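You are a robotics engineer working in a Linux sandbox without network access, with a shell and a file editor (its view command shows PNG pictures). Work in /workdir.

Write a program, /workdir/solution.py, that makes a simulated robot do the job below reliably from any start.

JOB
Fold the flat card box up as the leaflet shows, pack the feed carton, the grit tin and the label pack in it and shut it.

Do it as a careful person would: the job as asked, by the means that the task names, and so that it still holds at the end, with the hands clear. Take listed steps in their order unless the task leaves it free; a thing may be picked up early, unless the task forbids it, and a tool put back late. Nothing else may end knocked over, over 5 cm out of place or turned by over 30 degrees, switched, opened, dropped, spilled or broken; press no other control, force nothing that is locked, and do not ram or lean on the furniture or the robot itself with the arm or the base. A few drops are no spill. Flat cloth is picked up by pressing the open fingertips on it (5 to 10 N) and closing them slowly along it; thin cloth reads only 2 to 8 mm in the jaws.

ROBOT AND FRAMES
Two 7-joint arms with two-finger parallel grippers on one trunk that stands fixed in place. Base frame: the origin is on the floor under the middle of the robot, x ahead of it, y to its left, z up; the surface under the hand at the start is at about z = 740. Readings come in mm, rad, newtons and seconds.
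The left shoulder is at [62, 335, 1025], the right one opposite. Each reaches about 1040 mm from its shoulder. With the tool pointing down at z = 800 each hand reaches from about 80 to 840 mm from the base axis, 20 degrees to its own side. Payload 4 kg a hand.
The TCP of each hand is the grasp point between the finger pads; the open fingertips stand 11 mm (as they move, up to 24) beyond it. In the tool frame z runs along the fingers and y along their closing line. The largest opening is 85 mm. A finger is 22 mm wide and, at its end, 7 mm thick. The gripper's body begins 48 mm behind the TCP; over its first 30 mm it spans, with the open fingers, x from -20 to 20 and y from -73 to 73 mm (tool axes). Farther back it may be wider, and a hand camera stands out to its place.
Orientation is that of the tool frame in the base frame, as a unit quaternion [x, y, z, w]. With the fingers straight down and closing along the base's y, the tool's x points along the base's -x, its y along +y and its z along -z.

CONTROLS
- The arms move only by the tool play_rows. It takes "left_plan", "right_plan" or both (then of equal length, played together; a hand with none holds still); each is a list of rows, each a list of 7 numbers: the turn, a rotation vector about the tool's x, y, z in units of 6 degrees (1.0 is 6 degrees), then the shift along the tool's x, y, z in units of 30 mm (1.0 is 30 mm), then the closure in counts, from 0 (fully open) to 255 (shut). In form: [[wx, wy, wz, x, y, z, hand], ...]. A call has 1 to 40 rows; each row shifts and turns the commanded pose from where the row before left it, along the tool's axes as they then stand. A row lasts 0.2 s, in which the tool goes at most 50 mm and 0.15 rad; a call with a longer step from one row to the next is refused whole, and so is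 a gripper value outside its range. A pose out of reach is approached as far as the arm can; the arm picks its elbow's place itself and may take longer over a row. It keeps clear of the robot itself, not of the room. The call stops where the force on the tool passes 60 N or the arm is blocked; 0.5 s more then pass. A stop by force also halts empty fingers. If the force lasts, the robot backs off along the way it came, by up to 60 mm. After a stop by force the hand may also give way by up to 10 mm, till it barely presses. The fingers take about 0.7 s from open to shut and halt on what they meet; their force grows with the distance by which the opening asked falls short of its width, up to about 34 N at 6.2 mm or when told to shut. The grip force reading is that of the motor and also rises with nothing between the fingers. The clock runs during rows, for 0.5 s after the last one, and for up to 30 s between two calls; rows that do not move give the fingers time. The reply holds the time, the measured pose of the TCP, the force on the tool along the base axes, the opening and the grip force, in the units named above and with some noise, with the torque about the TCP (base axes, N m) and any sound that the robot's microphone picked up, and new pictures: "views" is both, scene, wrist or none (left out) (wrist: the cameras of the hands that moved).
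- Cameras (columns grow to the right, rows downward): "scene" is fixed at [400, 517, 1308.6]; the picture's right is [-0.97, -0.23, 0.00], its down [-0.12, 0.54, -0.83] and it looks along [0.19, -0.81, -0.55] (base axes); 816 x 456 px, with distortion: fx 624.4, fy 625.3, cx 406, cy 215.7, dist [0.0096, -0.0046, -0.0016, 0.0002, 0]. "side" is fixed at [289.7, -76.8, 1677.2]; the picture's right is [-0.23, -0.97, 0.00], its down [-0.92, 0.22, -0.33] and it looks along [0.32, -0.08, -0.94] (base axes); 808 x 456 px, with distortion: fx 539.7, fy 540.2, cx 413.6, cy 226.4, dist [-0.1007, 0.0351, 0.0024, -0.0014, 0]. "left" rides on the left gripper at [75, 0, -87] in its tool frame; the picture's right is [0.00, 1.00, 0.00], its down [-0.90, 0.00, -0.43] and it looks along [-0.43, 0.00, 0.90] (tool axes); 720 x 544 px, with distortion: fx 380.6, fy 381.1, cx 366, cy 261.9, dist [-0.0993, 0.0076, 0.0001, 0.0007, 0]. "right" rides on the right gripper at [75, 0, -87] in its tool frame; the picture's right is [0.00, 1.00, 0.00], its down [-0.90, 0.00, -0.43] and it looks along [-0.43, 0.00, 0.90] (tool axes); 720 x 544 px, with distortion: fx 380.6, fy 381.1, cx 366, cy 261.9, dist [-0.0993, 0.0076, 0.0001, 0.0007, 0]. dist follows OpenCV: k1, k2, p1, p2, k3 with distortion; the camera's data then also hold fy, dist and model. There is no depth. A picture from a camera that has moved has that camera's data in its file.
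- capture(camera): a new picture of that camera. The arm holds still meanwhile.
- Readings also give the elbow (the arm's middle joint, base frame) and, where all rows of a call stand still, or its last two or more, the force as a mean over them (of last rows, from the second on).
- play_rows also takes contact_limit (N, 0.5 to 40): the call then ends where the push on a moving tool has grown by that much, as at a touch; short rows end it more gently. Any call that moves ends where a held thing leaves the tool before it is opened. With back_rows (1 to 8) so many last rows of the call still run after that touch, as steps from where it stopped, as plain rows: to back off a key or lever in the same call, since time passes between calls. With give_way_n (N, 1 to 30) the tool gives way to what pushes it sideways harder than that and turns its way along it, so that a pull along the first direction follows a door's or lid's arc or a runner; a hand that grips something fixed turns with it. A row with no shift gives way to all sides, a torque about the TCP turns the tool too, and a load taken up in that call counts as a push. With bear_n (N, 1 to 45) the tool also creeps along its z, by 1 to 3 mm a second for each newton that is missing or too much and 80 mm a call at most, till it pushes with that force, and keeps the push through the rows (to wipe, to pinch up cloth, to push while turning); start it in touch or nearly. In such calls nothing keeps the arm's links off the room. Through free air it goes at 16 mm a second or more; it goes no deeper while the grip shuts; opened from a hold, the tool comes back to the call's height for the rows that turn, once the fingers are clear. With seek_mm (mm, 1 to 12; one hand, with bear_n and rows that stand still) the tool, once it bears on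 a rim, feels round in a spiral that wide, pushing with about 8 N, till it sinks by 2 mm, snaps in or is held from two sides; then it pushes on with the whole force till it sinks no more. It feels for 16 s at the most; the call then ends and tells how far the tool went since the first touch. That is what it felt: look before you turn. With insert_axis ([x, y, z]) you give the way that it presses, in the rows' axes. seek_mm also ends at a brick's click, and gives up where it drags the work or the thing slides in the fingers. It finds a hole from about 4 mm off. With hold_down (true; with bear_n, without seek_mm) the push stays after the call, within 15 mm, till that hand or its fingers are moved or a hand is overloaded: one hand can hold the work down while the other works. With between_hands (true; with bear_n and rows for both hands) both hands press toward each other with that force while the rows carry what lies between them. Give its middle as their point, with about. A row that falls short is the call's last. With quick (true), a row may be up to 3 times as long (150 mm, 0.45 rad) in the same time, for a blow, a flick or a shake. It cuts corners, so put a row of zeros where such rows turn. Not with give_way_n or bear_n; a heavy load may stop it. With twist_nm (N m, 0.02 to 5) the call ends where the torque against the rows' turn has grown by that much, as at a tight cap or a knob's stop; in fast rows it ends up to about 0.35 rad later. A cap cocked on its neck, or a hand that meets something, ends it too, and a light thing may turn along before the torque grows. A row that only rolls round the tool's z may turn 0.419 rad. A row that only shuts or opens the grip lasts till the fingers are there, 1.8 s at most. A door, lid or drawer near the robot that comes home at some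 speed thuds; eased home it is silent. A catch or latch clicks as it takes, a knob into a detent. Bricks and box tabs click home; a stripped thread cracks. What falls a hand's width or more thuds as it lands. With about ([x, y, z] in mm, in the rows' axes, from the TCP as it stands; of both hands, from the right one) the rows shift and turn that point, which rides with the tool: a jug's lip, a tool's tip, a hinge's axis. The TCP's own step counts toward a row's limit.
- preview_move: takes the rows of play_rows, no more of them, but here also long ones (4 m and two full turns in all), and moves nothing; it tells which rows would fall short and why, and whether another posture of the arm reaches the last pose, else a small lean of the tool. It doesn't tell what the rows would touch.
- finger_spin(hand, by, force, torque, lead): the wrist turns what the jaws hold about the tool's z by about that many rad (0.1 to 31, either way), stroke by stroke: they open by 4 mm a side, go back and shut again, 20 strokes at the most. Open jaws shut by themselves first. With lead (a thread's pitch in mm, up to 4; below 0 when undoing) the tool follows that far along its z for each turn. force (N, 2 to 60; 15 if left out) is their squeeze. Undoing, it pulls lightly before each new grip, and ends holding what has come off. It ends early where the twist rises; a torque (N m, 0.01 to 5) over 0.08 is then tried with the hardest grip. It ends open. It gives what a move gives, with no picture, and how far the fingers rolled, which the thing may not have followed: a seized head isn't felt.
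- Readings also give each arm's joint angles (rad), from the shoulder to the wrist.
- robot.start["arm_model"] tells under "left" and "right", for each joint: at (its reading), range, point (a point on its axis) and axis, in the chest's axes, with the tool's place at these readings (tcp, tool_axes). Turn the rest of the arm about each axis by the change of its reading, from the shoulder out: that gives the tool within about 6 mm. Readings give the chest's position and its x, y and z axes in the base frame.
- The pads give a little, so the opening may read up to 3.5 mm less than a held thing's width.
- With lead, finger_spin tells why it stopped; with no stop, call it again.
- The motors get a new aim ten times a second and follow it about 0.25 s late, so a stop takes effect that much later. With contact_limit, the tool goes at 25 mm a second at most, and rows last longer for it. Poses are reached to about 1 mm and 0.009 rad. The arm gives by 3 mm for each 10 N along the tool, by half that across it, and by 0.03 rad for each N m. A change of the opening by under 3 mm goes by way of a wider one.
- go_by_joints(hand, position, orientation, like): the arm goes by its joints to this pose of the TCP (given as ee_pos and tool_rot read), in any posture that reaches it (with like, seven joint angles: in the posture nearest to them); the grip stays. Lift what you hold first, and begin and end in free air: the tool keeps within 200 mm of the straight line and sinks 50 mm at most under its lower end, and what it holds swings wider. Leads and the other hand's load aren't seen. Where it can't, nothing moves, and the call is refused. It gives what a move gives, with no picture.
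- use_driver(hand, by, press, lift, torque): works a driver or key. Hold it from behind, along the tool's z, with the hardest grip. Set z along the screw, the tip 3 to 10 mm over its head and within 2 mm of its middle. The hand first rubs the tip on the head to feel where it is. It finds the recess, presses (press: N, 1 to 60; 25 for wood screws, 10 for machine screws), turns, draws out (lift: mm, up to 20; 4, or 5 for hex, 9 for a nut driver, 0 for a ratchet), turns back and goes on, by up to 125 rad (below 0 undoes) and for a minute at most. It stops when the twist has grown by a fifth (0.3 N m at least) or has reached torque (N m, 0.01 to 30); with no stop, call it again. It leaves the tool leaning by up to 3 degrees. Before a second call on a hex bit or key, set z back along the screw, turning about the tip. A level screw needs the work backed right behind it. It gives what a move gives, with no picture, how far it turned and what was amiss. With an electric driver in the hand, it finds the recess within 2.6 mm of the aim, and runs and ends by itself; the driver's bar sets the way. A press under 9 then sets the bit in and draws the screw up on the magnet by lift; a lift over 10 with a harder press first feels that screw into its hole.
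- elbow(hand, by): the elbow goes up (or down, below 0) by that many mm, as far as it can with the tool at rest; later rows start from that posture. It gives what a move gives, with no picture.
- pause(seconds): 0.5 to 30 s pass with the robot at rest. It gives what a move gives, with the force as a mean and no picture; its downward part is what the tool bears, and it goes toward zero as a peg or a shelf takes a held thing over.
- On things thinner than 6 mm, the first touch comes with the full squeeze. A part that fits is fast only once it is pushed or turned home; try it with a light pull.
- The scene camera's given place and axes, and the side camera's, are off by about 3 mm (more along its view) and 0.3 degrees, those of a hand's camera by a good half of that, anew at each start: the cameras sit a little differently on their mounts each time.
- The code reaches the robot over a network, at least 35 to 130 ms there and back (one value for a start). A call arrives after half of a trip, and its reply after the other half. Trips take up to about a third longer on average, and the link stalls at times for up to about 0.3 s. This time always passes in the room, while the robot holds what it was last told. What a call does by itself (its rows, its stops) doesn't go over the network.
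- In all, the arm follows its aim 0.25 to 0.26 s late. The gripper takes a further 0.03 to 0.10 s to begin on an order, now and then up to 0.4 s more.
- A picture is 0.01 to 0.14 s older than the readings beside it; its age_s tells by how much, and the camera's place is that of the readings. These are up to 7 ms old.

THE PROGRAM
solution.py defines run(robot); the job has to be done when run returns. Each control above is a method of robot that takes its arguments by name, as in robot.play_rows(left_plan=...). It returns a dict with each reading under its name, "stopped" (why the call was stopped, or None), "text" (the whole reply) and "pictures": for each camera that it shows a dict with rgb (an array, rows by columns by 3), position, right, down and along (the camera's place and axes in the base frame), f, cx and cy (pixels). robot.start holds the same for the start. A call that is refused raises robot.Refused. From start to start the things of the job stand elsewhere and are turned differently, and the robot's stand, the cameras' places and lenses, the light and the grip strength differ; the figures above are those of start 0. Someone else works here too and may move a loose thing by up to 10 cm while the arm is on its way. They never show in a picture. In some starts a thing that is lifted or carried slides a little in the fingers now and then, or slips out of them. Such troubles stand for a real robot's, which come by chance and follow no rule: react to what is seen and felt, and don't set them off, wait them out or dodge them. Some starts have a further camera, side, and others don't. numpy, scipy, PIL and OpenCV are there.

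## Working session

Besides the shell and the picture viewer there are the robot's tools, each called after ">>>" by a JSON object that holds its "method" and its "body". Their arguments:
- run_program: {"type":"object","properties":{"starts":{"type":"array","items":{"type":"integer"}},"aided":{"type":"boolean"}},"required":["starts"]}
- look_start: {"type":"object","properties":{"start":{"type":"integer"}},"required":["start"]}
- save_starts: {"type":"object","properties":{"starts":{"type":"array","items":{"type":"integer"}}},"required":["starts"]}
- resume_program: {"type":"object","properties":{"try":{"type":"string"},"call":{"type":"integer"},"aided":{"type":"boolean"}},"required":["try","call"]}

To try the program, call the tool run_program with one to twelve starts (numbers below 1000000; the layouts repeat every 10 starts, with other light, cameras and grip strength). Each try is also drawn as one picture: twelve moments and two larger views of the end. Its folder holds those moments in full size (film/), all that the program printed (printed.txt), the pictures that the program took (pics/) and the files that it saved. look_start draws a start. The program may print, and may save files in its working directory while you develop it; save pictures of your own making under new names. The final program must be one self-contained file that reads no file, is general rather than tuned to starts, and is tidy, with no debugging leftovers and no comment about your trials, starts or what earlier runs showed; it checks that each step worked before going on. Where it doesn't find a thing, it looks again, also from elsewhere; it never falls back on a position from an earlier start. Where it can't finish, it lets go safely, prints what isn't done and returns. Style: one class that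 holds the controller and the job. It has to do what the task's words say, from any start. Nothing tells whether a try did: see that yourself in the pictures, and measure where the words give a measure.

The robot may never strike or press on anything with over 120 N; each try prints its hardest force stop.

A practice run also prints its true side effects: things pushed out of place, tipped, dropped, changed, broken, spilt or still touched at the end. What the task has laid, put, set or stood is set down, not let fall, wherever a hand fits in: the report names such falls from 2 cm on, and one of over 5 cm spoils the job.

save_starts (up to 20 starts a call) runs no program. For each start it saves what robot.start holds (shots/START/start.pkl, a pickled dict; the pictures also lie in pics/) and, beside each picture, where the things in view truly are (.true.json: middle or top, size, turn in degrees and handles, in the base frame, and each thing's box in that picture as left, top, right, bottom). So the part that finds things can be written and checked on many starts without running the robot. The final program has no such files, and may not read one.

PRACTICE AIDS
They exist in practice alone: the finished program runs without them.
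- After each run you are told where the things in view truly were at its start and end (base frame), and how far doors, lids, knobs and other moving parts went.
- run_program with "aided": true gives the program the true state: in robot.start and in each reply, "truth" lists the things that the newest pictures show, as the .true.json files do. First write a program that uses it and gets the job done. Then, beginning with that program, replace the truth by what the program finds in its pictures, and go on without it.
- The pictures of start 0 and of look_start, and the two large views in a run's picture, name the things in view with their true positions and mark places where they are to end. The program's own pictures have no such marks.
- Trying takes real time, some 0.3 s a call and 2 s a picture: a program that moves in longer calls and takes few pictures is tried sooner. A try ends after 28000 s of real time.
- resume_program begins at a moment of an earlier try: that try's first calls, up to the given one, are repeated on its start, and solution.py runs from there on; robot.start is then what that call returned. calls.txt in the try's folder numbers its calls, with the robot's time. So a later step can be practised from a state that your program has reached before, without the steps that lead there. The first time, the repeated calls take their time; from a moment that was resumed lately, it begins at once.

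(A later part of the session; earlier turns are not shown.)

```bash
cd /workdir && cat src/a_head.py src/b_arms.py
```

```text
"""Folds a flat card mailer box, packs three things in it and shuts it, with two arms.

Box frame (mm): origin on the table under the middle of the box floor, X across the blank away
from the robot, Y along it toward the lid, Z up. Angles are in degrees. The "front" hand is the
one on the side of the front wall, the "back" hand the one on the side of the lid.
"""
import collections
import itertools
import re

import cv2
import numpy as np
from scipy.spatial.transform import Rotation

X, Y, Z = np.eye(3)
HANDS = ("left", "right")
OTHER = {"left": "right", "right": "left"}
SHOULDERS = {"left": np.array([62.0, 335.0, 1025.0]), "right": np.array([62.0, -335.0, 1025.0])}
POSTURE = [0.2, 0.5, -0.48, 1.9, 0.1, 0.7, 0.0]
TIP_TO_WRIST = 333.0
SHORTEST_ARM, LONGEST_ARM = 265.0, 720.0  # from shoulder to wrist
NEAREST_WRIST = 250.0
GIVE = np.array([0.85, 0.85, 0.35])  # mm per newton at the fingertips, along the tool's axes
MOST_STRAIN = 33.0  # an arm that gives by much more counts as blocked
CARD = 3.0
WALL_TOP = 52.0

# Length, width and height of the things to pack, and where in the box each is to lie.
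ITEMS = {"feed carton": (75, 36, 18), "grit tin": (50, 50, 18), "label pack": (100, 26, 18)}
SPOTS = {"feed carton": (-28, -28), "grit tin": (42, -21), "label pack": (0, 29)}
UPRIGHT, ON_EDGE, UPSIDE_DOWN = range(3)  # the ways a thing may stand
SLACK = 13  # how much wider than a thing the jaws come down round it
CARRY = 60  # how high a thing is carried
FINGER_ROOM = -28  # with a thing's edge nearer to the front wall than this Y, the jaws can't open

# Places from which a hand's camera looks over the table: ahead of the robot and to the hand's side.
OVERLOOKS = ((484, 200), (540, 330), (400, 130))

# By how much the hand cameras may be shifted (mm) and turned on their mounts.
MOUNT = {(hand, i): spread for hand in HANDS for i, spread in enumerate((1.5, 1.5, 3, 0.18, 0.18, 0.18))}

# The part of the room that is mapped from above: least x and y, size and cell.
MAP_CORNER = np.array([200.0, -760.0])
MAP_SIZE = np.array([840.0, 1320.0])
CELL = 2.0

# A hand's pose in the box frame: the middle between the fingertips, the way the fingers point,
# the side the camera is on, and the opening.
Pose = collections.namedtuple("Pose", "tip along camera gap", defaults=(-Z, X, 0.0))

# How a thing is taken: the hand, its turn from the thing's length, and its leans along and across that.
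Grasp = collections.namedtuple("Grasp", "hand spin pitch roll")


class Setback(Exception):
    """A step didn't go as planned."""


def sin(angle):
    return np.sin(np.radians(angle))


def cos(angle):
    return np.cos(np.radians(angle))


def point(x, y, z):
    return np.array([x, y, z], float)


def unit(vector):
    return np.asarray(vector, float) / np.linalg.norm(vector)


def turn(axis, angle):
    return cv2.Rodrigues(unit(axis) * np.radians(angle))[0]


def down(toward_y=0.0, toward_x=0.0):
    """The direction of a tool that points down and leans its tip toward Y and X."""
    return point(sin(toward_x), sin(toward_y) * cos(toward_x), -cos(toward_y) * cos(toward_x))


def ray(angle):
    """The direction in the Y-Z plane that rises by the angle from Y."""
    return point(0, cos(angle), sin(angle))


def tool_axes(along, camera):
    """The rotation of a tool that points along one direction and has its camera toward another."""
    along = unit(along)
    camera = unit(camera - along * (camera @ along))
    return np.column_stack([camera, np.cross(along, camera), along])


def shifted(pose, shift):
    return pose._replace(tip=pose.tip + shift)


def fingertip_reach(gap):
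    """How far the fingertips stand beyond the TCP at an opening."""
    return np.sqrt(57.5 ** 2 - (gap / 2 - 5.7) ** 2) - 33.6


def gripper_points(pose):
    """Points on the outside of fingers, gripper body, camera and wrist at a pose."""
    back = np.arange(0, 81, 5)
    thick = np.interp(back, [0, 45, 80], [11, 14, 20])
    wide = np.interp(back, [0, 45, 80], [pose.gap / 2 + 7, pose.gap / 2 + 28, max(62, pose.gap / 2 + 33)])
    local = [(i * x, j * y, -z) for x, y, z in zip(thick, wide, back) for i in (-1, 1) for j in (-1, 1)]
    local += [(x, y, -z) for x, z in ((65, 106), (100, 110), (100, 139), (-56, 110), (82, 166)) for y in (-22, 22)]
    local += [(0, y, -166) for y in (-48, 48)]
    return pose.tip + np.array(local) @ tool_axes(pose.along, pose.camera).T


def on_lid(wall, lid, distance, flap=None):
    """A point on the outside of the lid, so far from its crease, and the outward normal there.

    With an angle for the flap, the point lies on the flap.
    """
    crease, slope = point(0, 71.5, CARD / 2) + 49 * ray(wall), wall + lid
    if flap is not None:
        crease, slope = crease + 133 * ray(slope), slope + flap
    return crease + distance * ray(slope) + CARD / 2 * ray(slope - 90), ray(slope - 90)


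def blank_panels():
    """The panels of the blank: parent, a point of the crease, the way to the free edge, outline."""
    def across(*rows):
        return list(rows) + [(-x, y) for x, y in rows[::-1]]

    panels = {
        "floor": (None, None, None, across((81.5, -71.5), (81.5, 71.5))),
        "front wall": ("floor", -71.5 * Y, -Y, across((82.5, -71.5), (82.5, -120.5))),
        "wall top": ("front wall", -120.5 * Y, -Y, across((78, -120.5), (78, -127))),
        "inner wall": ("wall top", -127 * Y, -Y, across((78, -127), (76, -173.5))),
        "back wall": ("floor", 71.5 * Y, Y, across((81.5, 71.5), (81.5, 120.5))),
        "lid": ("back wall", 120.5 * Y, Y, across((77, 120.5), (77, 253.5))),
        "flap": ("lid", 253.5 * Y, Y, across((72, 253.5), (60, 294.5))),
    }
    for name, sign in (("near", -1), ("far", 1)):
        out, side = sign * X, name + " side"
        for part, parent, crease, way, outline in (
                ("side", "floor", 81.5 * out, out, [(81.5, -68.5), (130, -68.5), (130, 68.5), (81.5, 68.5)]),
                ("front ear", side, -68.5 * Y, -Y,
                 [(84.5, -68.5), (128, -68.5), (128, -107.5), (118, -127.5), (84.5, -127.5)]),
                ("back ear", side, 68.5 * Y, Y, [(84.5, 68.5), (128, 68.5), (128, 104), (118, 124), (84.5, 124)]),
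                ("tab", "inner wall", None, None, [(28, -173), (61, -173), (60, -176.5), (29, -176.5)]),
                ("wing", "lid", 77 * out, out,
                 [(77, 128), (85, 129), (95, 135), (102, 143), (110, 156), (118, 172), (118, 232), (77, 247)])):
            panels[f"{name} {part}"] = (parent, crease, way, [(sign * x, y) for x, y in outline])
    return panels


PANELS = blank_panels()

# The creases that the tabs of the inner wall hold fast, and their angles then.
DOUBLE_WALL = {"front wall": 90, "wall top": 85, "inner wall": 95, "near side": 90, "far side": 90,
               "near front ear": 90, "far front ear": 90}

# For each stage, the outermost poses that the box's place has to leave room and reach for.
STAGE_POSES = {
    "far side": [("either", Pose(point(147, 45, 1))), ("either", Pose(point(147, -45, 1)))],
    "front ears": [("front", Pose(point(116, -68, 16), down(0, -4), gap=66))],
    "front wall": [("front", Pose(point(0, -190, 1), camera=-Y)), ("front", Pose(point(0, -109, 47), down(52), gap=85)),
                   ("front", Pose(point(6, -67, 20), down(0, 55), gap=8))],
    "back ears": [("back", Pose(point(116, 68, 16), down(0, -4), gap=66))],
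    "wings": [("back", Pose(point(135, 210, 1), down(-10))), ("back", Pose(point(-135, 210, 1), down(-10))),
              ("back", Pose(point(0, 311, 1), camera=Y)), ("front", Pose(point(0, 160, 6), down(22)))],
    "lid": [("back", Pose(point(0, 270, 62), down(-60))), ("back", Pose(point(0, 213, 27), down(-60))),
            ("back", Pose(point(0, 95, 198), down(24))), ("front", Pose(point(0, -66, 56), down(62)))],
    "packing": [("front", Pose(point(30, 12, 60))), ("back", Pose(point(20, -15, 60)))],
}


class BoxPacker:
    """The controller of both arms, the eyes and the job."""

    def __init__(self, robot):
        self.robot, self.reading = robot, robot.start
        self.aim = {hand: self.measured(hand) for hand in HANDS}
        self.gap = dict.fromkeys(HANDS, 85.0)
        self.holder = self.held_spot = None
        self.clicks = 0
        self.mirror, self.front, self.back = 1, "right", "left"
        self.table_colour = {hand: [-0.17, -0.06, 170] for hand in HANDS}
        self.ground = self.relief = None
        self.locked, self.worked = set(), []
        self.found, self.strayed = set(), set()  # things still to pack, and those that may stand any way
        self.retry = 0
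        # All that is measured: the table's height, the creases' angles, each hand camera's error
        # on its mount, and the places of the things.
        self.state = {"table": 740.0, **dict.fromkeys([*PANELS, *MOUNT], 0.0),
                      **dict.fromkeys(itertools.product(["box", *ITEMS], ("x", "y", "z", "yaw", "tilt", "stance")), 0.0)}

    # ------------------------------------------------------------------ arms

    def measured(self, hand):
        """Position and rotation of the TCP in the base frame."""
        return (np.array(self.reading[hand + "_ee_pos"], float),
                Rotation.from_quat(self.reading[hand + "_tool_rot"]).as_matrix())

    def here(self, hand):
        """The measured pose of a hand in the box frame."""
        (origin, axes), (position, rotation) = self.frame(), self.measured(hand)
        tip = position + rotation[:, 2] * fingertip_reach(self.gap[hand])
        return Pose((tip - origin) @ axes, rotation[:, 2] @ axes, rotation[:, 0] @ axes, self.gap[hand])

    def force(self, hand):
        """The force on a hand in the box frame."""
        return np.array(self.reading[hand + "_force"]) @ self.frame()[1]

    def to_base(self, pose, state=None):
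        """A pose as the TCP's position and rotation in the base frame, and the opening."""
        origin, axes = self.frame("box", state)
        rotation = tool_axes(axes @ pose.along, axes @ pose.camera)
        return origin + axes @ pose.tip - rotation[:, 2] * fingertip_reach(pose.gap), rotation, pose.gap

    def note(self, reply):
        self.reading = reply
        self.clicks += sum(line.count("click") for line in reply["text"].splitlines() if "heard" in line)
        return reply

    def follow(self, hand, goals, step=35, carrying=False, **options):
        """Takes the TCP along straight lines through base-frame goals, in rows of at most step mm.

        A goal out of reach is passed over. Tells whether a touch, asked for by contact_limit, ended the move.
        """
        (position, rotation), rows, track = self.aim[hand], [], []
        for index, (goal, facing, gap) in enumerate(goals):
            spin = Rotation.from_matrix(rotation.T @ facing).as_rotvec()
            count = int(max(np.linalg.norm(goal - position) / step, np.linalg.norm(spin) / 0.12)) + 1
            shift, closure = (goal - position) / count, np.clip((85.5 - gap) / 0.335, 0, 255)
            for _ in range(count):
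                rows.append(np.r_[np.degrees(spin / count) / 6, shift @ rotation / 30, closure].tolist())
                position, rotation = position + shift, rotation @ cv2.Rodrigues(spin / count)[0]
                track.append((position, rotation, gap, index))
        for first in range(0, len(rows), 40):
            reply = self.note(self.robot.play_rows(**{hand + "_plan": rows[first:first + 40]}, **options))
            last = re.search(r"(?:stopped in|as the arm can:) row (\d+)", reply["text"])
            *self.aim[hand], self.gap[hand], index = track[:first + (int(last.group(1)) if last else 40)][-1]
            if reply["stopped"]:
                self.aim = {each: self.measured(each) for each in HANDS}
                if "contact_limit" in options and "as was asked" in reply["text"]:
                    return True
                if carrying or "left the tool" not in reply["text"]:
                    raise Setback(reply["stopped"])
                # Pinched card has slid out of the jaws, as it may; the stop has eased the other hand too.
                if self.holder:
                    self.bear(*self.holder)
                return self.follow(hand, goals[index:], step, **options)
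            if last:
                if any(float(short) > 3 for short in re.findall(r"short by ([\d.]+) mm", reply["text"])):
                    self.aim[hand] = self.measured(hand)
                return self.follow(hand, goals[index + 1:], step, carrying, **options)
        return False

    def move(self, hand, *poses, **options):
        return self.follow(hand, [self.to_base(pose) for pose in poses], **options)

    def set_gap(self, hand, gap):
        self.follow(hand, [(*self.aim[hand], gap)] * 3)

    def travel(self, hand, goal, height=110, **options):
        """Goes up, over and down to a pose in free air, and corrects the aim by the measured pose there."""
        over = [shifted(pose, max(0, height - pose.tip[2]) * Z) for pose in (self.here(hand), goal)]
        self.move(hand, *over, goal, goal, **options)
        (aim, rotation), (position, facing) = self.aim[hand], self.measured(hand)
        share = 1 if np.linalg.norm(position - aim) > 4 else 0.25
        spin = Rotation.from_matrix(rotation.T @ facing).as_rotvec()
        self.aim[hand] = aim + share * (position - aim), rotation @ cv2.Rodrigues(share * spin)[0]

    def bear(self, hand, force):
        """Presses the fingertips straight down on what is just under them with that force."""
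        axes = self.frame()[1]
        for _ in range(8):
            felt, (aim, rotation), position = self.force(hand), self.aim[hand], self.measured(hand)[0]
            shift = 3 * Z if felt[2] < 2 else rotation @ (GIVE * (axes @ (force * Z - felt) @ rotation))
            strain = aim - shift - position
            goal = position + strain * min(1, MOST_STRAIN / np.linalg.norm(strain))
            if np.linalg.norm(force * Z - felt) < 2 + 0.1 * force or np.linalg.norm(goal - aim) < 1:
                break
            self.follow(hand, [(goal, rotation, 0)], step=6)
        if self.force(hand)[2] < 0.6 * force:
            raise Setback("nothing to bear on")

    def hold(self, hand, spot, lean, force):
        """Holds the box down at a spot, with shut fingers that lean their tips toward Y."""
        pose = Pose(spot + 7 * abs(sin(lean)) * Z, down(lean))
        self.travel(hand, shifted(pose, 15 * Z))
        self.move(hand, shifted(pose, -2 * Z), step=6)
        self.holder, self.held_spot = (hand, force), pose.tip
        self.bear(hand, force)
        if abs(self.here(hand).tip[2] - pose.tip[2]) > 6:
            raise Setback("the holding hand isn't on the card")

    def let_go(self):
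        """Eases the holding hand without dragging the box, and lifts it off."""
        if self.holder:
            hand, self.holder = self.holder[0], None
            self.move(hand, self.here(hand), shifted(self.here(hand), 20 * Z), step=8)

    def lookout(self, hand):
        """The pose over its own end of the box where a hand waits, and from where it sees the box."""
        y, lean = (-170, 18) if hand == self.front else (250, -18)
        return Pose(point(-68, y, 195), down(lean, 19))

    def park(self, *hands):
        for hand in hands:
            if np.linalg.norm(self.here(hand).tip - self.lookout(hand).tip) > 25:
                self.travel(hand, self.lookout(hand), 170)

    def retreat(self):
        """Takes both hands off the box, from wherever they are."""
        if self.ground is None:
            return
        self.holder = None
        for hand in sorted(HANDS, key=lambda each: -self.here(each).tip[2]):
            here = self.here(hand)
            if self.reading[hand + "_finger_gap"] > 1.5 and here.tip[2] < 150:
                here = here._replace(gap=min(85, self.reading[hand + "_finger_gap"] + 10))
            try:
                self.move(hand, here, here, here, shifted(here, -30 * here.along), step=12)
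                self.park(hand)
            except (Setback, self.robot.Refused) as setback:
                print(f"The {hand} hand was stopped on its way out: {setback}")
```

```bash
cd /workdir && cat src/c_eyes.py src/d_look.py
```

```text
    # ------------------------------------------------------------------ pictures

    def make_view(self, hand, picture):
        """Takes the lens's distortion out of a picture and sorts its pixels by colour."""
        lens = np.array([[picture["f"], 0, picture["cx"]], [0, picture.get("fy", picture["f"]), picture["cy"]], [0, 0, 1]])
        pinhole = lens * [[0.9, 1, 1], [1, 0.9, 1], [1, 1, 1]]
        rgb = cv2.undistort(np.ascontiguousarray(picture["rgb"]), lens,
                            np.array(picture.get("dist", np.zeros(5)), float), None, pinhole)
        rgb = cv2.GaussianBlur(rgb.astype(np.float32), (0, 0), 0.7)
        red, green = np.moveaxis(-np.diff(np.log(rgb + 8), axis=2), 2, 0)
        light = rgb.max(axis=2)
        bluish = (red < -0.05) & (red > -0.4) & (green < 0.05) & (light > 70)
        if bluish.mean() > 0.03:
            self.table_colour[hand] = [np.median(part[bluish]) for part in (red, green, light)]
        table_red, table_green, table_light = self.table_colour[hand]
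        warm = (red - table_red + green - table_green) / 0.7
        hue = red - table_red - green + table_green
        lit = light > 0.3 * table_light
        plain = lit & (hue > -0.3) & (hue < 0.2)
        leaf = (light > 0.12 * table_light) & (hue < -0.2) & (red - table_red < 0.12)
        yellow = lit & ~leaf & (red - table_red > 0.1)
        pale = plain & (light > 0.75 * table_light)
        # Each map is +1 on its thing, -1 on what may lie round it and 0 where that can't be told.
        maps = {
            "box": np.where(plain, np.clip(2 * warm - 1, -1, 1), 0),
            "label pack": np.where(yellow, np.clip((-hue - 0.45) / 0.15, -1, 1), -1.0 * lit),
            "grit tin": np.where(lit, np.clip((hue - 0.3) / 0.15, -1, 1), 0),
            "feed carton": np.where(leaf, 1, np.where(pale, np.clip(2.2 - np.abs(warm - 0.57) / 0.12, -1, 1), -1.0 * plain)),
            "green": leaf,
            "metal": np.where(plain & (light > 0.45 * table_light),
                              np.clip(np.minimum((hue - 0.025) / 0.025, 3 - np.abs(warm - 0.43) / 0.11), -1, 1), -1.0 * lit),
        }
        # Glare pales yellow and may cut it in two, and the blur of a picture's colours eats into it.
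        label = maps["label pack"] = cv2.dilate(maps["label pack"], cv2.getStructuringElement(cv2.MORPH_ELLIPSE, (5, 5)))
        paled = (yellow & (hue < -0.22) & (light > 0.7 * table_light)).astype(np.uint8)
        paled = cv2.morphologyEx(paled, cv2.MORPH_OPEN, np.ones((4, 4), np.uint8))
        count, groups = cv2.connectedComponents(cv2.dilate(paled, np.ones((55, 55), np.uint8)))
        for group in range(1, count):
            inside = self.cover(light.shape, [np.argwhere(groups * paled == group)[:, ::-1]]) > 0
            if (label[inside] > 0.5).mean() > 0.2:
                label[inside] = 1
        view = {"hand": hand, "lens": pinhole, "place": np.array(picture["position"], float),
                "axes": np.array([picture["right"], picture["down"], picture["along"]], float),
                "maps": {name: values.astype(np.float32) for name, values in maps.items()}}
        if self.ground is not None:
            # Card is told by its colour only against the bare table.
            rows, columns = np.indices(light.shape)
            rays = np.dstack([columns, rows, np.ones_like(rows)]) @ np.linalg.inv(pinhole).T @ view["axes"]
            hits = view["place"] + rays * (self.state["table"] - view["place"][2]) / np.minimum(rays[..., 2:], -0.01)
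            view["maps"]["box"] *= self.read_map(self.ground, hits)
        return view

    @staticmethod
    def project(view, points, state):
        """Pixels of base-frame points, with what is known of the camera's error on its mount."""
        error = np.array([state[view["hand"], i] for i in range(6)])
        local = (points - view["place"]) @ view["axes"].T - error[:3]
        local = local + np.cross(np.radians(error[3:]), local)
        return (local @ view["lens"].T)[..., :2] / np.maximum(local[..., 2:], 10)

    @staticmethod
    def sample(values, pixels):
        pixels = pixels.astype(np.float32)
        return cv2.remap(values, pixels[..., 0], pixels[..., 1], cv2.INTER_LINEAR)

    @staticmethod
    def read_map(values, points):
        """The values of a map of the room under base-frame points."""
        cells = np.clip(np.round((points[..., :2] - MAP_CORNER) / CELL).astype(int), 0, np.array(values.shape) - 1)
        return values[cells[..., 0], cells[..., 1]]

    def from_above(self, view, name, height, cell):
        """One of a view's maps laid on a level plane; rows run along x and columns along y."""
        grid = np.meshgrid(*[np.arange(a, a + n, cell) for a, n in zip(MAP_CORNER, MAP_SIZE)], indexing="ij")
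        points = np.stack([*grid, np.full_like(grid[0], self.state["table"] + height)], axis=-1)
        return self.sample(view["maps"][name], self.project(view, points, self.state))

    # ------------------------------------------------------------------ models and their fit to pictures

    def frame(self, thing="box", state=None):
        """Origin and axes of a thing. The box's axes are mirrored where its lid lies to the right."""
        state = state or self.state
        axes = turn(Z, state[thing, "yaw"]) @ turn(Y, state[thing, "tilt"])
        if thing == "box":
            axes = axes * [self.mirror, 1, 1]
        return np.array([state[thing, "x"], state[thing, "y"], state["table"] + state[thing, "z"]]), axes

    def size(self, thing):
        """Length, width and height of a thing to pack, the way it stands."""
        length, width, height = ITEMS[thing]
        return (length, height, width) if self.state[thing, "stance"] == ON_EDGE else (length, width, height)

    def is_round(self, thing):
        return thing == "grit tin" and self.state[thing, "stance"] != ON_EDGE

    @staticmethod
    def folded(state):
        """The corners of each panel in the box frame, with the creases at the state's angles."""
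        placed, solids = {None: (np.eye(3), np.zeros(3))}, {}
        for name, (parent, crease, way, outline) in PANELS.items():
            rotation, shift = placed[parent]
            if crease is not None:
                pivot, bend = crease + CARD / 2 * Z, turn(np.cross(way, Z), state[name])
                rotation, shift = rotation @ bend, shift + rotation @ (pivot - bend @ pivot)
            placed[name] = rotation, shift
            solids[name] = np.array([(x, y, z) for z in (0, CARD) for x, y in outline]) @ rotation.T + shift
        return solids

    def solids(self, thing, state=None, as_seen=True):
        """A thing as convex solids in the base frame. Of the shiny tin, only what faces up can be made out."""
        state = state or self.state
        origin, axes = self.frame(thing, state)
        if thing == "box":
            parts = self.folded(state).values()
        elif thing == "grit tin" and state[thing, "stance"] == ON_EDGE:
            arc = range(-50, 51, 20) if as_seen else range(0, 360, 20)
            parts = [np.array([(25 * sin(a), y, 25 + 25 * cos(a)) for y in (-9, 9) for a in arc])]
        elif thing == "grit tin":
            radius, levels = (19 if state[thing, "stance"] == UPRIGHT else 24, [18]) if as_seen else (25, [0, 18])
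            parts = [np.array([(radius * cos(a), radius * sin(a), z) for z in levels for a in range(0, 360, 20)])]
        else:
            parts = [(np.array(list(itertools.product((-0.5, 0.5), (-0.5, 0.5), (0, 1)))) * self.size(thing))]
        return [origin + part @ axes.T for part in parts]

    def colour(self, thing):
        """The name of the map that shows a thing the way it stands."""
        return "metal" if thing == "grit tin" and self.state[thing, "stance"] != UPRIGHT else thing

    def walls_before(self, thing, view):
        """The outlines of the box's panels that stand between a camera and a thing."""
        ends = np.array([view["place"], self.solids(thing)[0].mean(axis=0)])
        return [self.project(view, part, self.state) for part in self.solids("box")
                if np.prod((ends - part[0]) @ np.cross(part[1] - part[0], part[2] - part[0])) < 0]

    @staticmethod
    def cover(shape, outlines):
        """The mask of the convex hulls of some sets of pixels."""
        mask = np.zeros(shape, np.uint8)
        for pixels in outlines:
            hull = cv2.convexHull(np.round(np.clip(pixels, -5000, 5000) * 8).astype(np.int32))
            cv2.fillConvexPoly(mask, hull, 1, shift=3)
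        return mask

    def edge_matches(self, thing, view, span):
        """Looks across the model's outline for the thing's edge, up to span pixels away.

        Gives the corners that each point lies between, its share of the second, the outward
        normal and the way to the edge; and how many points the picture speaks against.
        """
        values = view["maps"][self.colour(thing)]
        if thing in self.strayed:
            values = values * (1 - self.cover(values.shape, self.walls_before(thing, view)))
        outlines = [self.project(view, part, self.state) for part in self.solids(thing)]
        corners, found, first = np.vstack(outlines), [], 0
        for pixels in outlines:
            hull = cv2.convexHull(pixels.astype(np.float32), returnPoints=False).ravel()
            for a, b in zip(hull, np.roll(hull, -1)):
                along = pixels[b] - pixels[a]
                count = int(min(np.linalg.norm(along), 600) / 5 + 0.7)
                normal = np.array([along[1], -along[0]]) / max(np.linalg.norm(along), 1e-6)
                found += [(first + a, first + b, (i + 0.5) / count, *normal) for i in range(count)]
            first += len(pixels)
        found = np.array(found).reshape(-1, 5)
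        if not len(found):
            return np.zeros((0, 6)), 0
        share, normals = found[:, 2:3], found[:, 3:]
        points = corners[found[:, 0].astype(int)] * (1 - share) + corners[found[:, 1].astype(int)] * share
        line = points[:, None] + np.arange(-span - 5, span + 6)[:, None] * normals[:, None]
        middle = span + 5
        outer = self.sample(self.cover(values.shape, outlines), line[:, middle + 2:middle + 8]).max(axis=1) == 0
        windows = np.lib.stride_tricks.sliding_window_view(self.sample(values, line), 11, axis=1)
        inside, outside = windows[..., :3].mean(axis=2), windows[..., 8:].mean(axis=2)
        steep = windows[..., 2:5].mean(axis=2) - windows[..., 6:9].mean(axis=2)
        score = np.where((inside > 0.35) & (outside < -0.35), steep - 0.02 * np.abs(np.arange(-span, span + 1)), -9)
        rows, best = np.arange(len(found)), score.argmax(axis=1)
        high, low = inside[rows, best], outside[rows, best]
        level = np.clip((windows[rows, best, 3:8] - low[:, None]) / np.maximum(high - low, 0.1)[:, None], 0, 1)
        good = outer & (score[rows, best] > 0.6)
        against = outer & ~good & ((inside[:, span] < -0.6) | (outside[:, span] > 0.8))
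        return np.column_stack([found, best - span + level.sum(axis=1) - 2.5])[good], against.sum()

    def fit(self, thing, views, free=None, spans=(12, 6, 3, 3)):
        """Fits a thing's place, and the free values within their given spreads, to its outline.

        Gives the share of the visible outline that agrees.
        """
        spreads = {(thing, "x"): 20, (thing, "y"): 20, (thing, "yaw"): 10, **(free or {})}
        keys, scale = list(spreads), np.array(list(spreads.values()), float)
        start = np.array([self.state[key] for key in keys])
        for span in spans:
            states = [self.state] + [{**self.state, key: self.state[key] + 0.05} for key in keys]
            models = [np.vstack(self.solids(thing, state)) for state in states]
            slopes, misses, against = [], [], 0
            for view in views:
                matches, wrong = self.edge_matches(thing, view, span)
                pixels = np.array([self.project(view, model, state) for model, state in zip(models, states)])
                moved, share = (pixels[1:] - pixels[0]) / 0.05, matches[:, 2:3]
                moved = moved[:, matches[:, 0].astype(int)] * (1 - share) + moved[:, matches[:, 1].astype(int)] * share
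                slopes.append((moved * matches[:, 3:5]).sum(axis=2).T)
                misses.append(matches[:, 5])
                against += wrong
            slopes, misses = np.vstack(slopes), np.concatenate(misses)
            if len(misses) < (40 if thing == "box" else 10):
                return 0.0
            values, step = np.array([self.state[key] for key in keys]), np.zeros(len(keys))
            for _ in range(4):
                weights = 0.2 / (1 + ((misses - slopes @ step) / (span / 3)) ** 2)
                step = np.linalg.solve(slopes.T @ (slopes * weights[:, None]) + np.diag(scale ** -2),
                                       slopes.T @ (misses * weights) + (start - values) / scale ** 2)
            self.state.update(zip(keys, values + step))
        return float((np.abs(misses - slopes @ step) < (2.5 if thing == "box" else 3.5)).sum() / (len(misses) + against))

    def search(self, thing, views, turns, within=None):
        """Slides and turns the thing's outline over the table and leaves it where it matches best."""
        cell, band, half, height = (4, 4, 90, CARD) if thing == "box" else (1.5, 5, 50, self.size(thing)[2])
        height += self.state[thing, "z"]
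        maps = np.array([self.from_above(view, self.colour(thing), height, cell) for view in views])
        seen = np.pad(maps.sum(axis=0) / np.maximum((maps != 0).sum(axis=0), 1), half).astype(np.float32)
        allowed = np.ones(maps.shape[1:], bool)
        if self.ground is not None:
            allowed = cv2.resize(self.ground.astype(np.uint8), allowed.shape[::-1]) > 0
        if self.colour(thing) in ("feed carton", "metal"):
            # The carton's white and the tin's look alike, but only the first has green beside it.
            green = np.max([self.from_above(view, "green", height, cell) for view in views], axis=0)
            allowed &= cv2.blur(green, (55, 55)) > 0.01 if thing == "feed carton" else cv2.blur(green, (21, 21)) < 0.02
        origin, lens, best = self.frame(thing)[0], views[0]["place"], (-1.0, None, None)
        if within:
            rows, columns = np.indices(allowed.shape) * cell + (MAP_CORNER - origin[:2])[:, None, None]
            allowed &= np.hypot(rows, columns) < within
        for yaw in self.state[thing, "yaw"] + np.array(turns):
            outlines = []
            for part in self.solids(thing, {**self.state, (thing, "yaw"): yaw}):
                if within:
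                    part = lens + (part - lens) * (lens[2] - origin[2] - height) / (lens[2] - part[:, 2:])
                outlines.append(((part - origin)[:, :2] / cell + half)[:, ::-1])
            mask = self.cover((2 * half + 1,) * 2, outlines)
            disc = cv2.getStructuringElement(cv2.MORPH_ELLIPSE, (2 * band + 1,) * 2)
            inside, ring = mask - 0.7 * cv2.erode(mask, disc), cv2.dilate(mask, disc) - mask
            pattern = (inside / inside.sum() - ring / ring.sum()).astype(np.float32) / 2
            scores = np.where(allowed, cv2.matchTemplate(seen, pattern, cv2.TM_CCORR), -1)
            if scores.max() > best[0]:
                best = scores.max(), MAP_CORNER + cell * np.array(np.unravel_index(scores.argmax(), scores.shape)), yaw
        if best[0] < (0.3 if thing == "box" else 0.4):
            return 0.0
        self.state.update({(thing, "x"): best[1][0], (thing, "y"): best[1][1], (thing, "yaw"): best[2]})
        return float(best[0])

    def scan(self, view, panels, angles):
        """Sets creases to the angle at which the box's outline covers most card and least table."""
        values, expected = view["maps"]["box"], self.state[panels[0]]

        def agreement(angle):
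            state = {**self.state, **dict.fromkeys(panels, angle)}
            mask = self.cover(values.shape, [self.project(view, part, state) for part in self.solids("box", state)])
            return values[mask > 0].sum() - abs(angle - expected)

        self.state.update(dict.fromkeys(panels, float(max(angles, key=agreement))))

    # ------------------------------------------------------------------ looking

    def view(self, hand):
        return self.make_view(hand, self.robot.capture(camera=hand)["pictures"][hand])

    def view_from(self, hand, pose, height=170):
        if np.linalg.norm(self.here(hand).tip - pose.tip) > 8:
            self.travel(hand, pose, height)
        return self.view(hand)

    def overlook(self, hand, ahead, aside):
        """The pose, so far ahead of the robot and to the hand's own side, that shows the whole depth of the table."""
        origin, axes = self.frame()
        tip = point(ahead, np.sign(SHOULDERS[hand][1]) * aside, self.state["table"] + 271)
        return Pose((tip - origin) @ axes, down(0, 36) @ axes, X @ axes)

    def survey(self):
        """Turns both cameras forward, finds the blank and the things, and maps the table."""
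        views = [self.make_view(hand, self.robot.start["pictures"][hand]) for hand in HANDS]
        for spot in OVERLOOKS:
            for hand in sorted(HANDS, key=lambda each: -abs(self.measured(each)[0][1])):
                position, rotation, _ = self.to_base(self.overlook(hand, *spot))
                self.note(self.robot.go_by_joints(hand=hand, position=position.tolist(), like=POSTURE,
                                                  orientation=Rotation.from_matrix(rotation).as_quat().tolist()))
                self.aim[hand] = position, rotation
                self.set_gap(hand, 0)
            views += [self.view(hand) for hand in HANDS]
            self.state.update(dict.fromkeys(MOUNT, 0.0))
            if self.search("box", views[-2:], range(0, 360, 4)) and self.fit("box", views[-2:], MOUNT) > 0.7:
                break
        else:
            raise Setback("the flat box isn't in sight")
        if cos(self.state["box", "yaw"]) < 0:
            self.mirror, self.front, self.back = -1, "left", "right"
        for thing in ITEMS:
            if not self.locate(thing, views[-2:]):
                self.find(thing)
        self.map_table(views)
        self.calibrate(views)

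    def map_table(self, views):
        """Maps where the table is bare, and how high what stands on or beside it may be."""
        maps = np.array([self.from_above(view, "box", 0, CELL) for view in views])
        bare = ((maps < -0.5).any(axis=0)).astype(np.uint8)
        bare = cv2.morphologyEx(bare, cv2.MORPH_OPEN, np.ones((5, 5), np.uint8))
        _, labels, sizes, _ = cv2.connectedComponentsWithStats(bare)
        bare = np.isin(labels, 1 + np.flatnonzero(sizes[1:, cv2.CC_STAT_AREA] > 0.1 * sizes[1:, cv2.CC_STAT_AREA].max()))
        top = self.cover(bare.shape, [np.argwhere(bare)[:, ::-1]]) > 0
        loose = self.cover(bare.shape, [self.on_map(part) for thing in ["box", *self.found]
                                        for part in self.solids(thing, as_seen=False)])
        self.ground = top & (bare | (cv2.dilate(loose, np.ones((17, 17), np.uint8)) > 0))
        self.ground = cv2.morphologyEx(self.ground.astype(np.uint8), cv2.MORPH_CLOSE, np.ones((9, 9), np.uint8)) > 0
        # Before the table there is nothing. What hides it from some place on may lean back from there.
        rows = np.arange(len(top))[:, None]
        last_bare = np.maximum.accumulate(np.where(self.ground, rows, -1), axis=0)
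        leaning = np.where(last_bare < 0, 45, np.minimum(1.7 * CELL * (rows - last_bare) + 8, 250))
        self.relief = np.where(self.ground | (rows < np.flatnonzero(top.any(axis=1))[0] + 15), 0, leaning)

    def calibrate(self, views):
        """Feels the table's height, and fits the cameras' errors to all views of the flat blank."""
        hand = max(HANDS, key=lambda each: self.spare_reach(each, Pose(point(0, 0, 0))))
        self.park(self.front, self.back)
        self.look(hand)
        self.travel(hand, Pose(30 * Z))
        if not self.move(hand, Pose(-25 * Z), contact_limit=4):
            raise Setback("no table under the blank")
        self.bear(hand, 8)
        self.state["table"] += self.here(hand).tip[2] - CARD
        views = views + [self.view_from(each, self.lookout(each)) for each in (hand, OTHER[hand])]
        self.find_box(views[-1])
        state, steady = dict(self.state), []
        for view in views:
            if self.fit("box", [view], MOUNT) > 0.8 and np.linalg.norm(self.frame()[0] - self.frame("box", state)[0]) < 7:
                steady.append(view)
            self.state = dict(state)
        if steady:
            self.state.update(dict.fromkeys(MOUNT, 0.0))
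            self.fit("box", steady, MOUNT)

    def find_box(self, view, *creases):
        """Fits the box to a view, and measures the named creases anew.

        Where the fit is poor, it allows for a box that has been moved, and for the creases worked last.
        """
        self.worked = [panels for panels in creases or self.worked if panels not in self.locked]
        before, best = dict(self.state), (0.75, None)
        for plan in ("fit", "scan fit scan fit scan", "fit fit scan", "search fit scan")[bool(creases):]:
            for action in plan.split():
                if action == "search":
                    self.search("box", [view], range(-48, 49, 4), within=160)
                elif action == "fit":
                    self.fit("box", [view], spans=(12, 6))
                else:
                    for panels in self.worked:
                        self.scan(view, panels.split("+"), range(0, 112, 3))
            bent = {name: 3 for name in PANELS if self.state[name] > 8 and "ear" not in name and name not in self.locked}
            quality = self.fit("box", [view], bent, spans=(6, 3, 3))
            best = (quality, self.state) if quality > best[0] + 0.02 else best
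            self.state = dict(before)
            if quality > 0.93:
                break
        self.state = best[1] or before
        return best[1] is not None

    def look(self, hand, *creases):
        """Measures the box's place, and the named creases, with a hand's camera."""
        for shift in (0 * X, point(70, 0, 50), point(-40, 0, 90)):
            view = self.view_from(hand, shifted(self.lookout(hand), shift))
            if self.find_box(view, *creases):
                if self.holder and np.linalg.norm(self.here(self.holder[0]).tip - self.held_spot) > 15:
                    raise Setback("the box has moved under the holding hand")
                return view
        raise Setback("the box can't be made out")

    def locate(self, thing, views, within=None):
        """Finds a thing to pack in the views; its place stays as it was where they don't show it."""
        before, best, guesses, free, spans = self.state, (0.53, None), [{}], {}, (8, 4, 3)
        if thing in self.strayed:
            # It may lie on the table, on another thing or across a wall, and on any side.
            stances = (UPRIGHT, ON_EDGE, UPSIDE_DOWN) if thing == "grit tin" else (UPRIGHT, ON_EDGE)
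            ways = [(stance, 1) for stance in stances] + [(UPRIGHT, 21), (UPRIGHT, WALL_TOP)]
            guesses += [{(thing, "stance"): stance, (thing, "z"): z, (thing, "tilt"): 0} for stance, z in ways]
            free = {(thing, "z"): 1.5} if thing == "grit tin" else {(thing, "z"): 6, (thing, "tilt"): 15}
            spans = (12, 12, *spans)
        for guess in guesses:
            self.state = {**before, **guess}
            turns = [0] if self.is_round(thing) else range(-90, 90, 10)
            quality = self.search(thing, views, turns, within) and self.fit(thing, views, free, spans)
            if quality > max(best[0] + 0.02, 0.72 * (self.colour(thing) == "metal")):
                best = quality, self.state
            if best[0] > 0.98:
                break
        self.state = best[1] or before
        if best[1]:
            self.found.add(thing)
        return best[1] is not None

    def find(self, thing):
        """Looks all over the table for a thing."""
        for spot, hand in itertools.product(OVERLOOKS, HANDS):
            self.park(OTHER[hand])
            if self.locate(thing, [self.view_from(hand, self.overlook(hand, *spot))]):
                return
        raise Setback(f"the {thing} isn't in sight")

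    def review(self):
        """Looks where the things still to pack lie now; for one that has strayed, also behind the box's walls."""
        views = []
        if self.strayed & self.found:
            poses = [Pose(point(x, 0, 160), down(0, 19)) for x in (-35, 85)]
            hand = max(HANDS, key=lambda each: min(self.spare_reach(each, pose) for pose in poses))
            self.look(hand)
            views = [self.view_from(hand, pose) for pose in poses]
        for hand in HANDS * bool(self.found):
            self.park(OTHER[hand])
            views.append(self.view_from(hand, self.overlook(hand, *OVERLOOKS[0])))
        for thing in sorted(self.found):
            self.locate(thing, views)
        self.park(*HANDS)

    # ------------------------------------------------------------------ room and reach

    @staticmethod
    def on_map(points):
        """Base-frame points as pixels of a map of the room."""
        return ((points[:, :2] - MAP_CORNER) / CELL)[:, ::-1]

    def heights(self, things, margin):
        """The map of heights over the table, with some things on it and all grown by a margin."""
        heights = self.relief.astype(np.float32)
        for thing in things:
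            for part in self.solids(thing, as_seen=False):
                top = part[:, 2].max() - self.state["table"]
                heights = np.maximum(heights, top * self.cover(heights.shape, [self.on_map(part)]))
        size = 2 * round(margin / CELL) + 1
        return cv2.dilate(heights.astype(np.float32), cv2.getStructuringElement(cv2.MORPH_ELLIPSE, (size, size)))

    def placed(self, points, places=None):
        """Box-frame points in the base frame, for each of some places (x, y, yaw) of the box."""
        if places is None:
            origin, axes = self.frame()
            return origin + points @ axes.T
        (x, y, yaw), (across, along, up) = places.T[..., None], (points * [self.mirror, 1, 1]).T
        return np.stack(np.broadcast_arrays(x + across * cos(yaw) - along * sin(yaw),
                                            y + across * sin(yaw) + along * cos(yaw), self.state["table"] + up), axis=-1)

    def spare_reach(self, hand, pose, places=None):
        """How much farther out or in a hand's wrist could go than a pose takes it."""
        wrist = self.placed((pose.tip - TIP_TO_WRIST * unit(pose.along))[None], places)[..., 0, :]
        stretch = np.linalg.norm(wrist - SHOULDERS[hand], axis=-1)
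        return np.min([LONGEST_ARM - stretch, stretch - SHORTEST_ARM, wrist[..., 0] - NEAREST_WRIST], axis=0)

    def is_clear(self, points, heights, places=None):
        return (self.read_map(heights, self.placed(points, places)) <= np.maximum(points[:, 2], 0)).all(axis=-1)

    def stage_fits(self, stage, places, heights):
        """For each place of the box, the least spare reach in a stage; below 0 where it can't be done."""
        spare = np.full(len(places), 60.0)
        for role, pose in STAGE_POSES[stage]:
            hands = {"front": [self.front], "back": [self.back], "either": HANDS}[role]
            spare = np.minimum(spare, np.max([self.spare_reach(hand, pose, places) for hand in hands], axis=0))
            points = gripper_points(pose)
            clear = self.is_clear(points[::3], heights, places) & self.is_clear(points[:4], heights, places)
            if pose.tip[2] < CARD:
                clear &= self.read_map(self.ground, self.placed(points[:4], places)).all(axis=-1)
            spare[~clear] = -100
        return spare

    def choose_place(self, stage, wide):
        """A place for the box that suits this stage and as many later ones as can be, or None to stay.

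        A wide place also leaves room for the fingers round the things on the table.
        """
        now = np.array([self.state["box", key] for key in ("x", "y", "yaw")])
        square = 180 * round(now[2] / 180)
        places = np.array([now, *itertools.product(range(440, 700, 10), range(-280, 281, 14), range(square - 24, square + 25, 6))])
        outline = np.vstack([np.linspace(part, np.roll(part, 1, axis=0), 5).reshape(-1, 3)
                             for part in self.folded(self.state).values()])
        outline = np.unique(np.round(outline[:, :2] / 12), axis=0) * 12 @ np.eye(2, 3)
        stages = list(STAGE_POSES)[list(STAGE_POSES).index(stage):]
        if not wide and self.stage_fits(stage, places[:1], self.heights(self.found, 4))[0] >= 0:
            return None
        places = places[self.read_map(self.ground, self.placed(point(-75, 0, 0)[None], places))[:, 0]]
        on_the_way, best = self.heights(self.found, 0), (-np.inf, None)
        for margin in (45, 30, 16) if wide else (16, 10, 4):
            heights = self.heights(self.found, margin)
            able = places[self.stage_fits(stage, places, heights) >= 0]
            able = able[self.is_clear(outline, heights, able)]
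            for share in (0.25, 0.5, 0.75):
                able = able[self.is_clear(outline, on_the_way, now + share * (able - now))]
            if len(able):
                spare = np.minimum.accumulate([self.stage_fits(each, able, heights) for each in stages])
                merit = (np.where(spare >= 0, 100 + spare, 0).sum(axis=0) + 14 * margin
                         - np.abs(able[:, 2] - square) - 0.1 * np.linalg.norm(able - now, axis=1))
                best = (merit.max(), able[merit.argmax()]) if merit.max() > best[0] else best
        return None if best[1] is None or (np.abs(best[1] - now) < (5, 5, 2)).all() else best[1]
```

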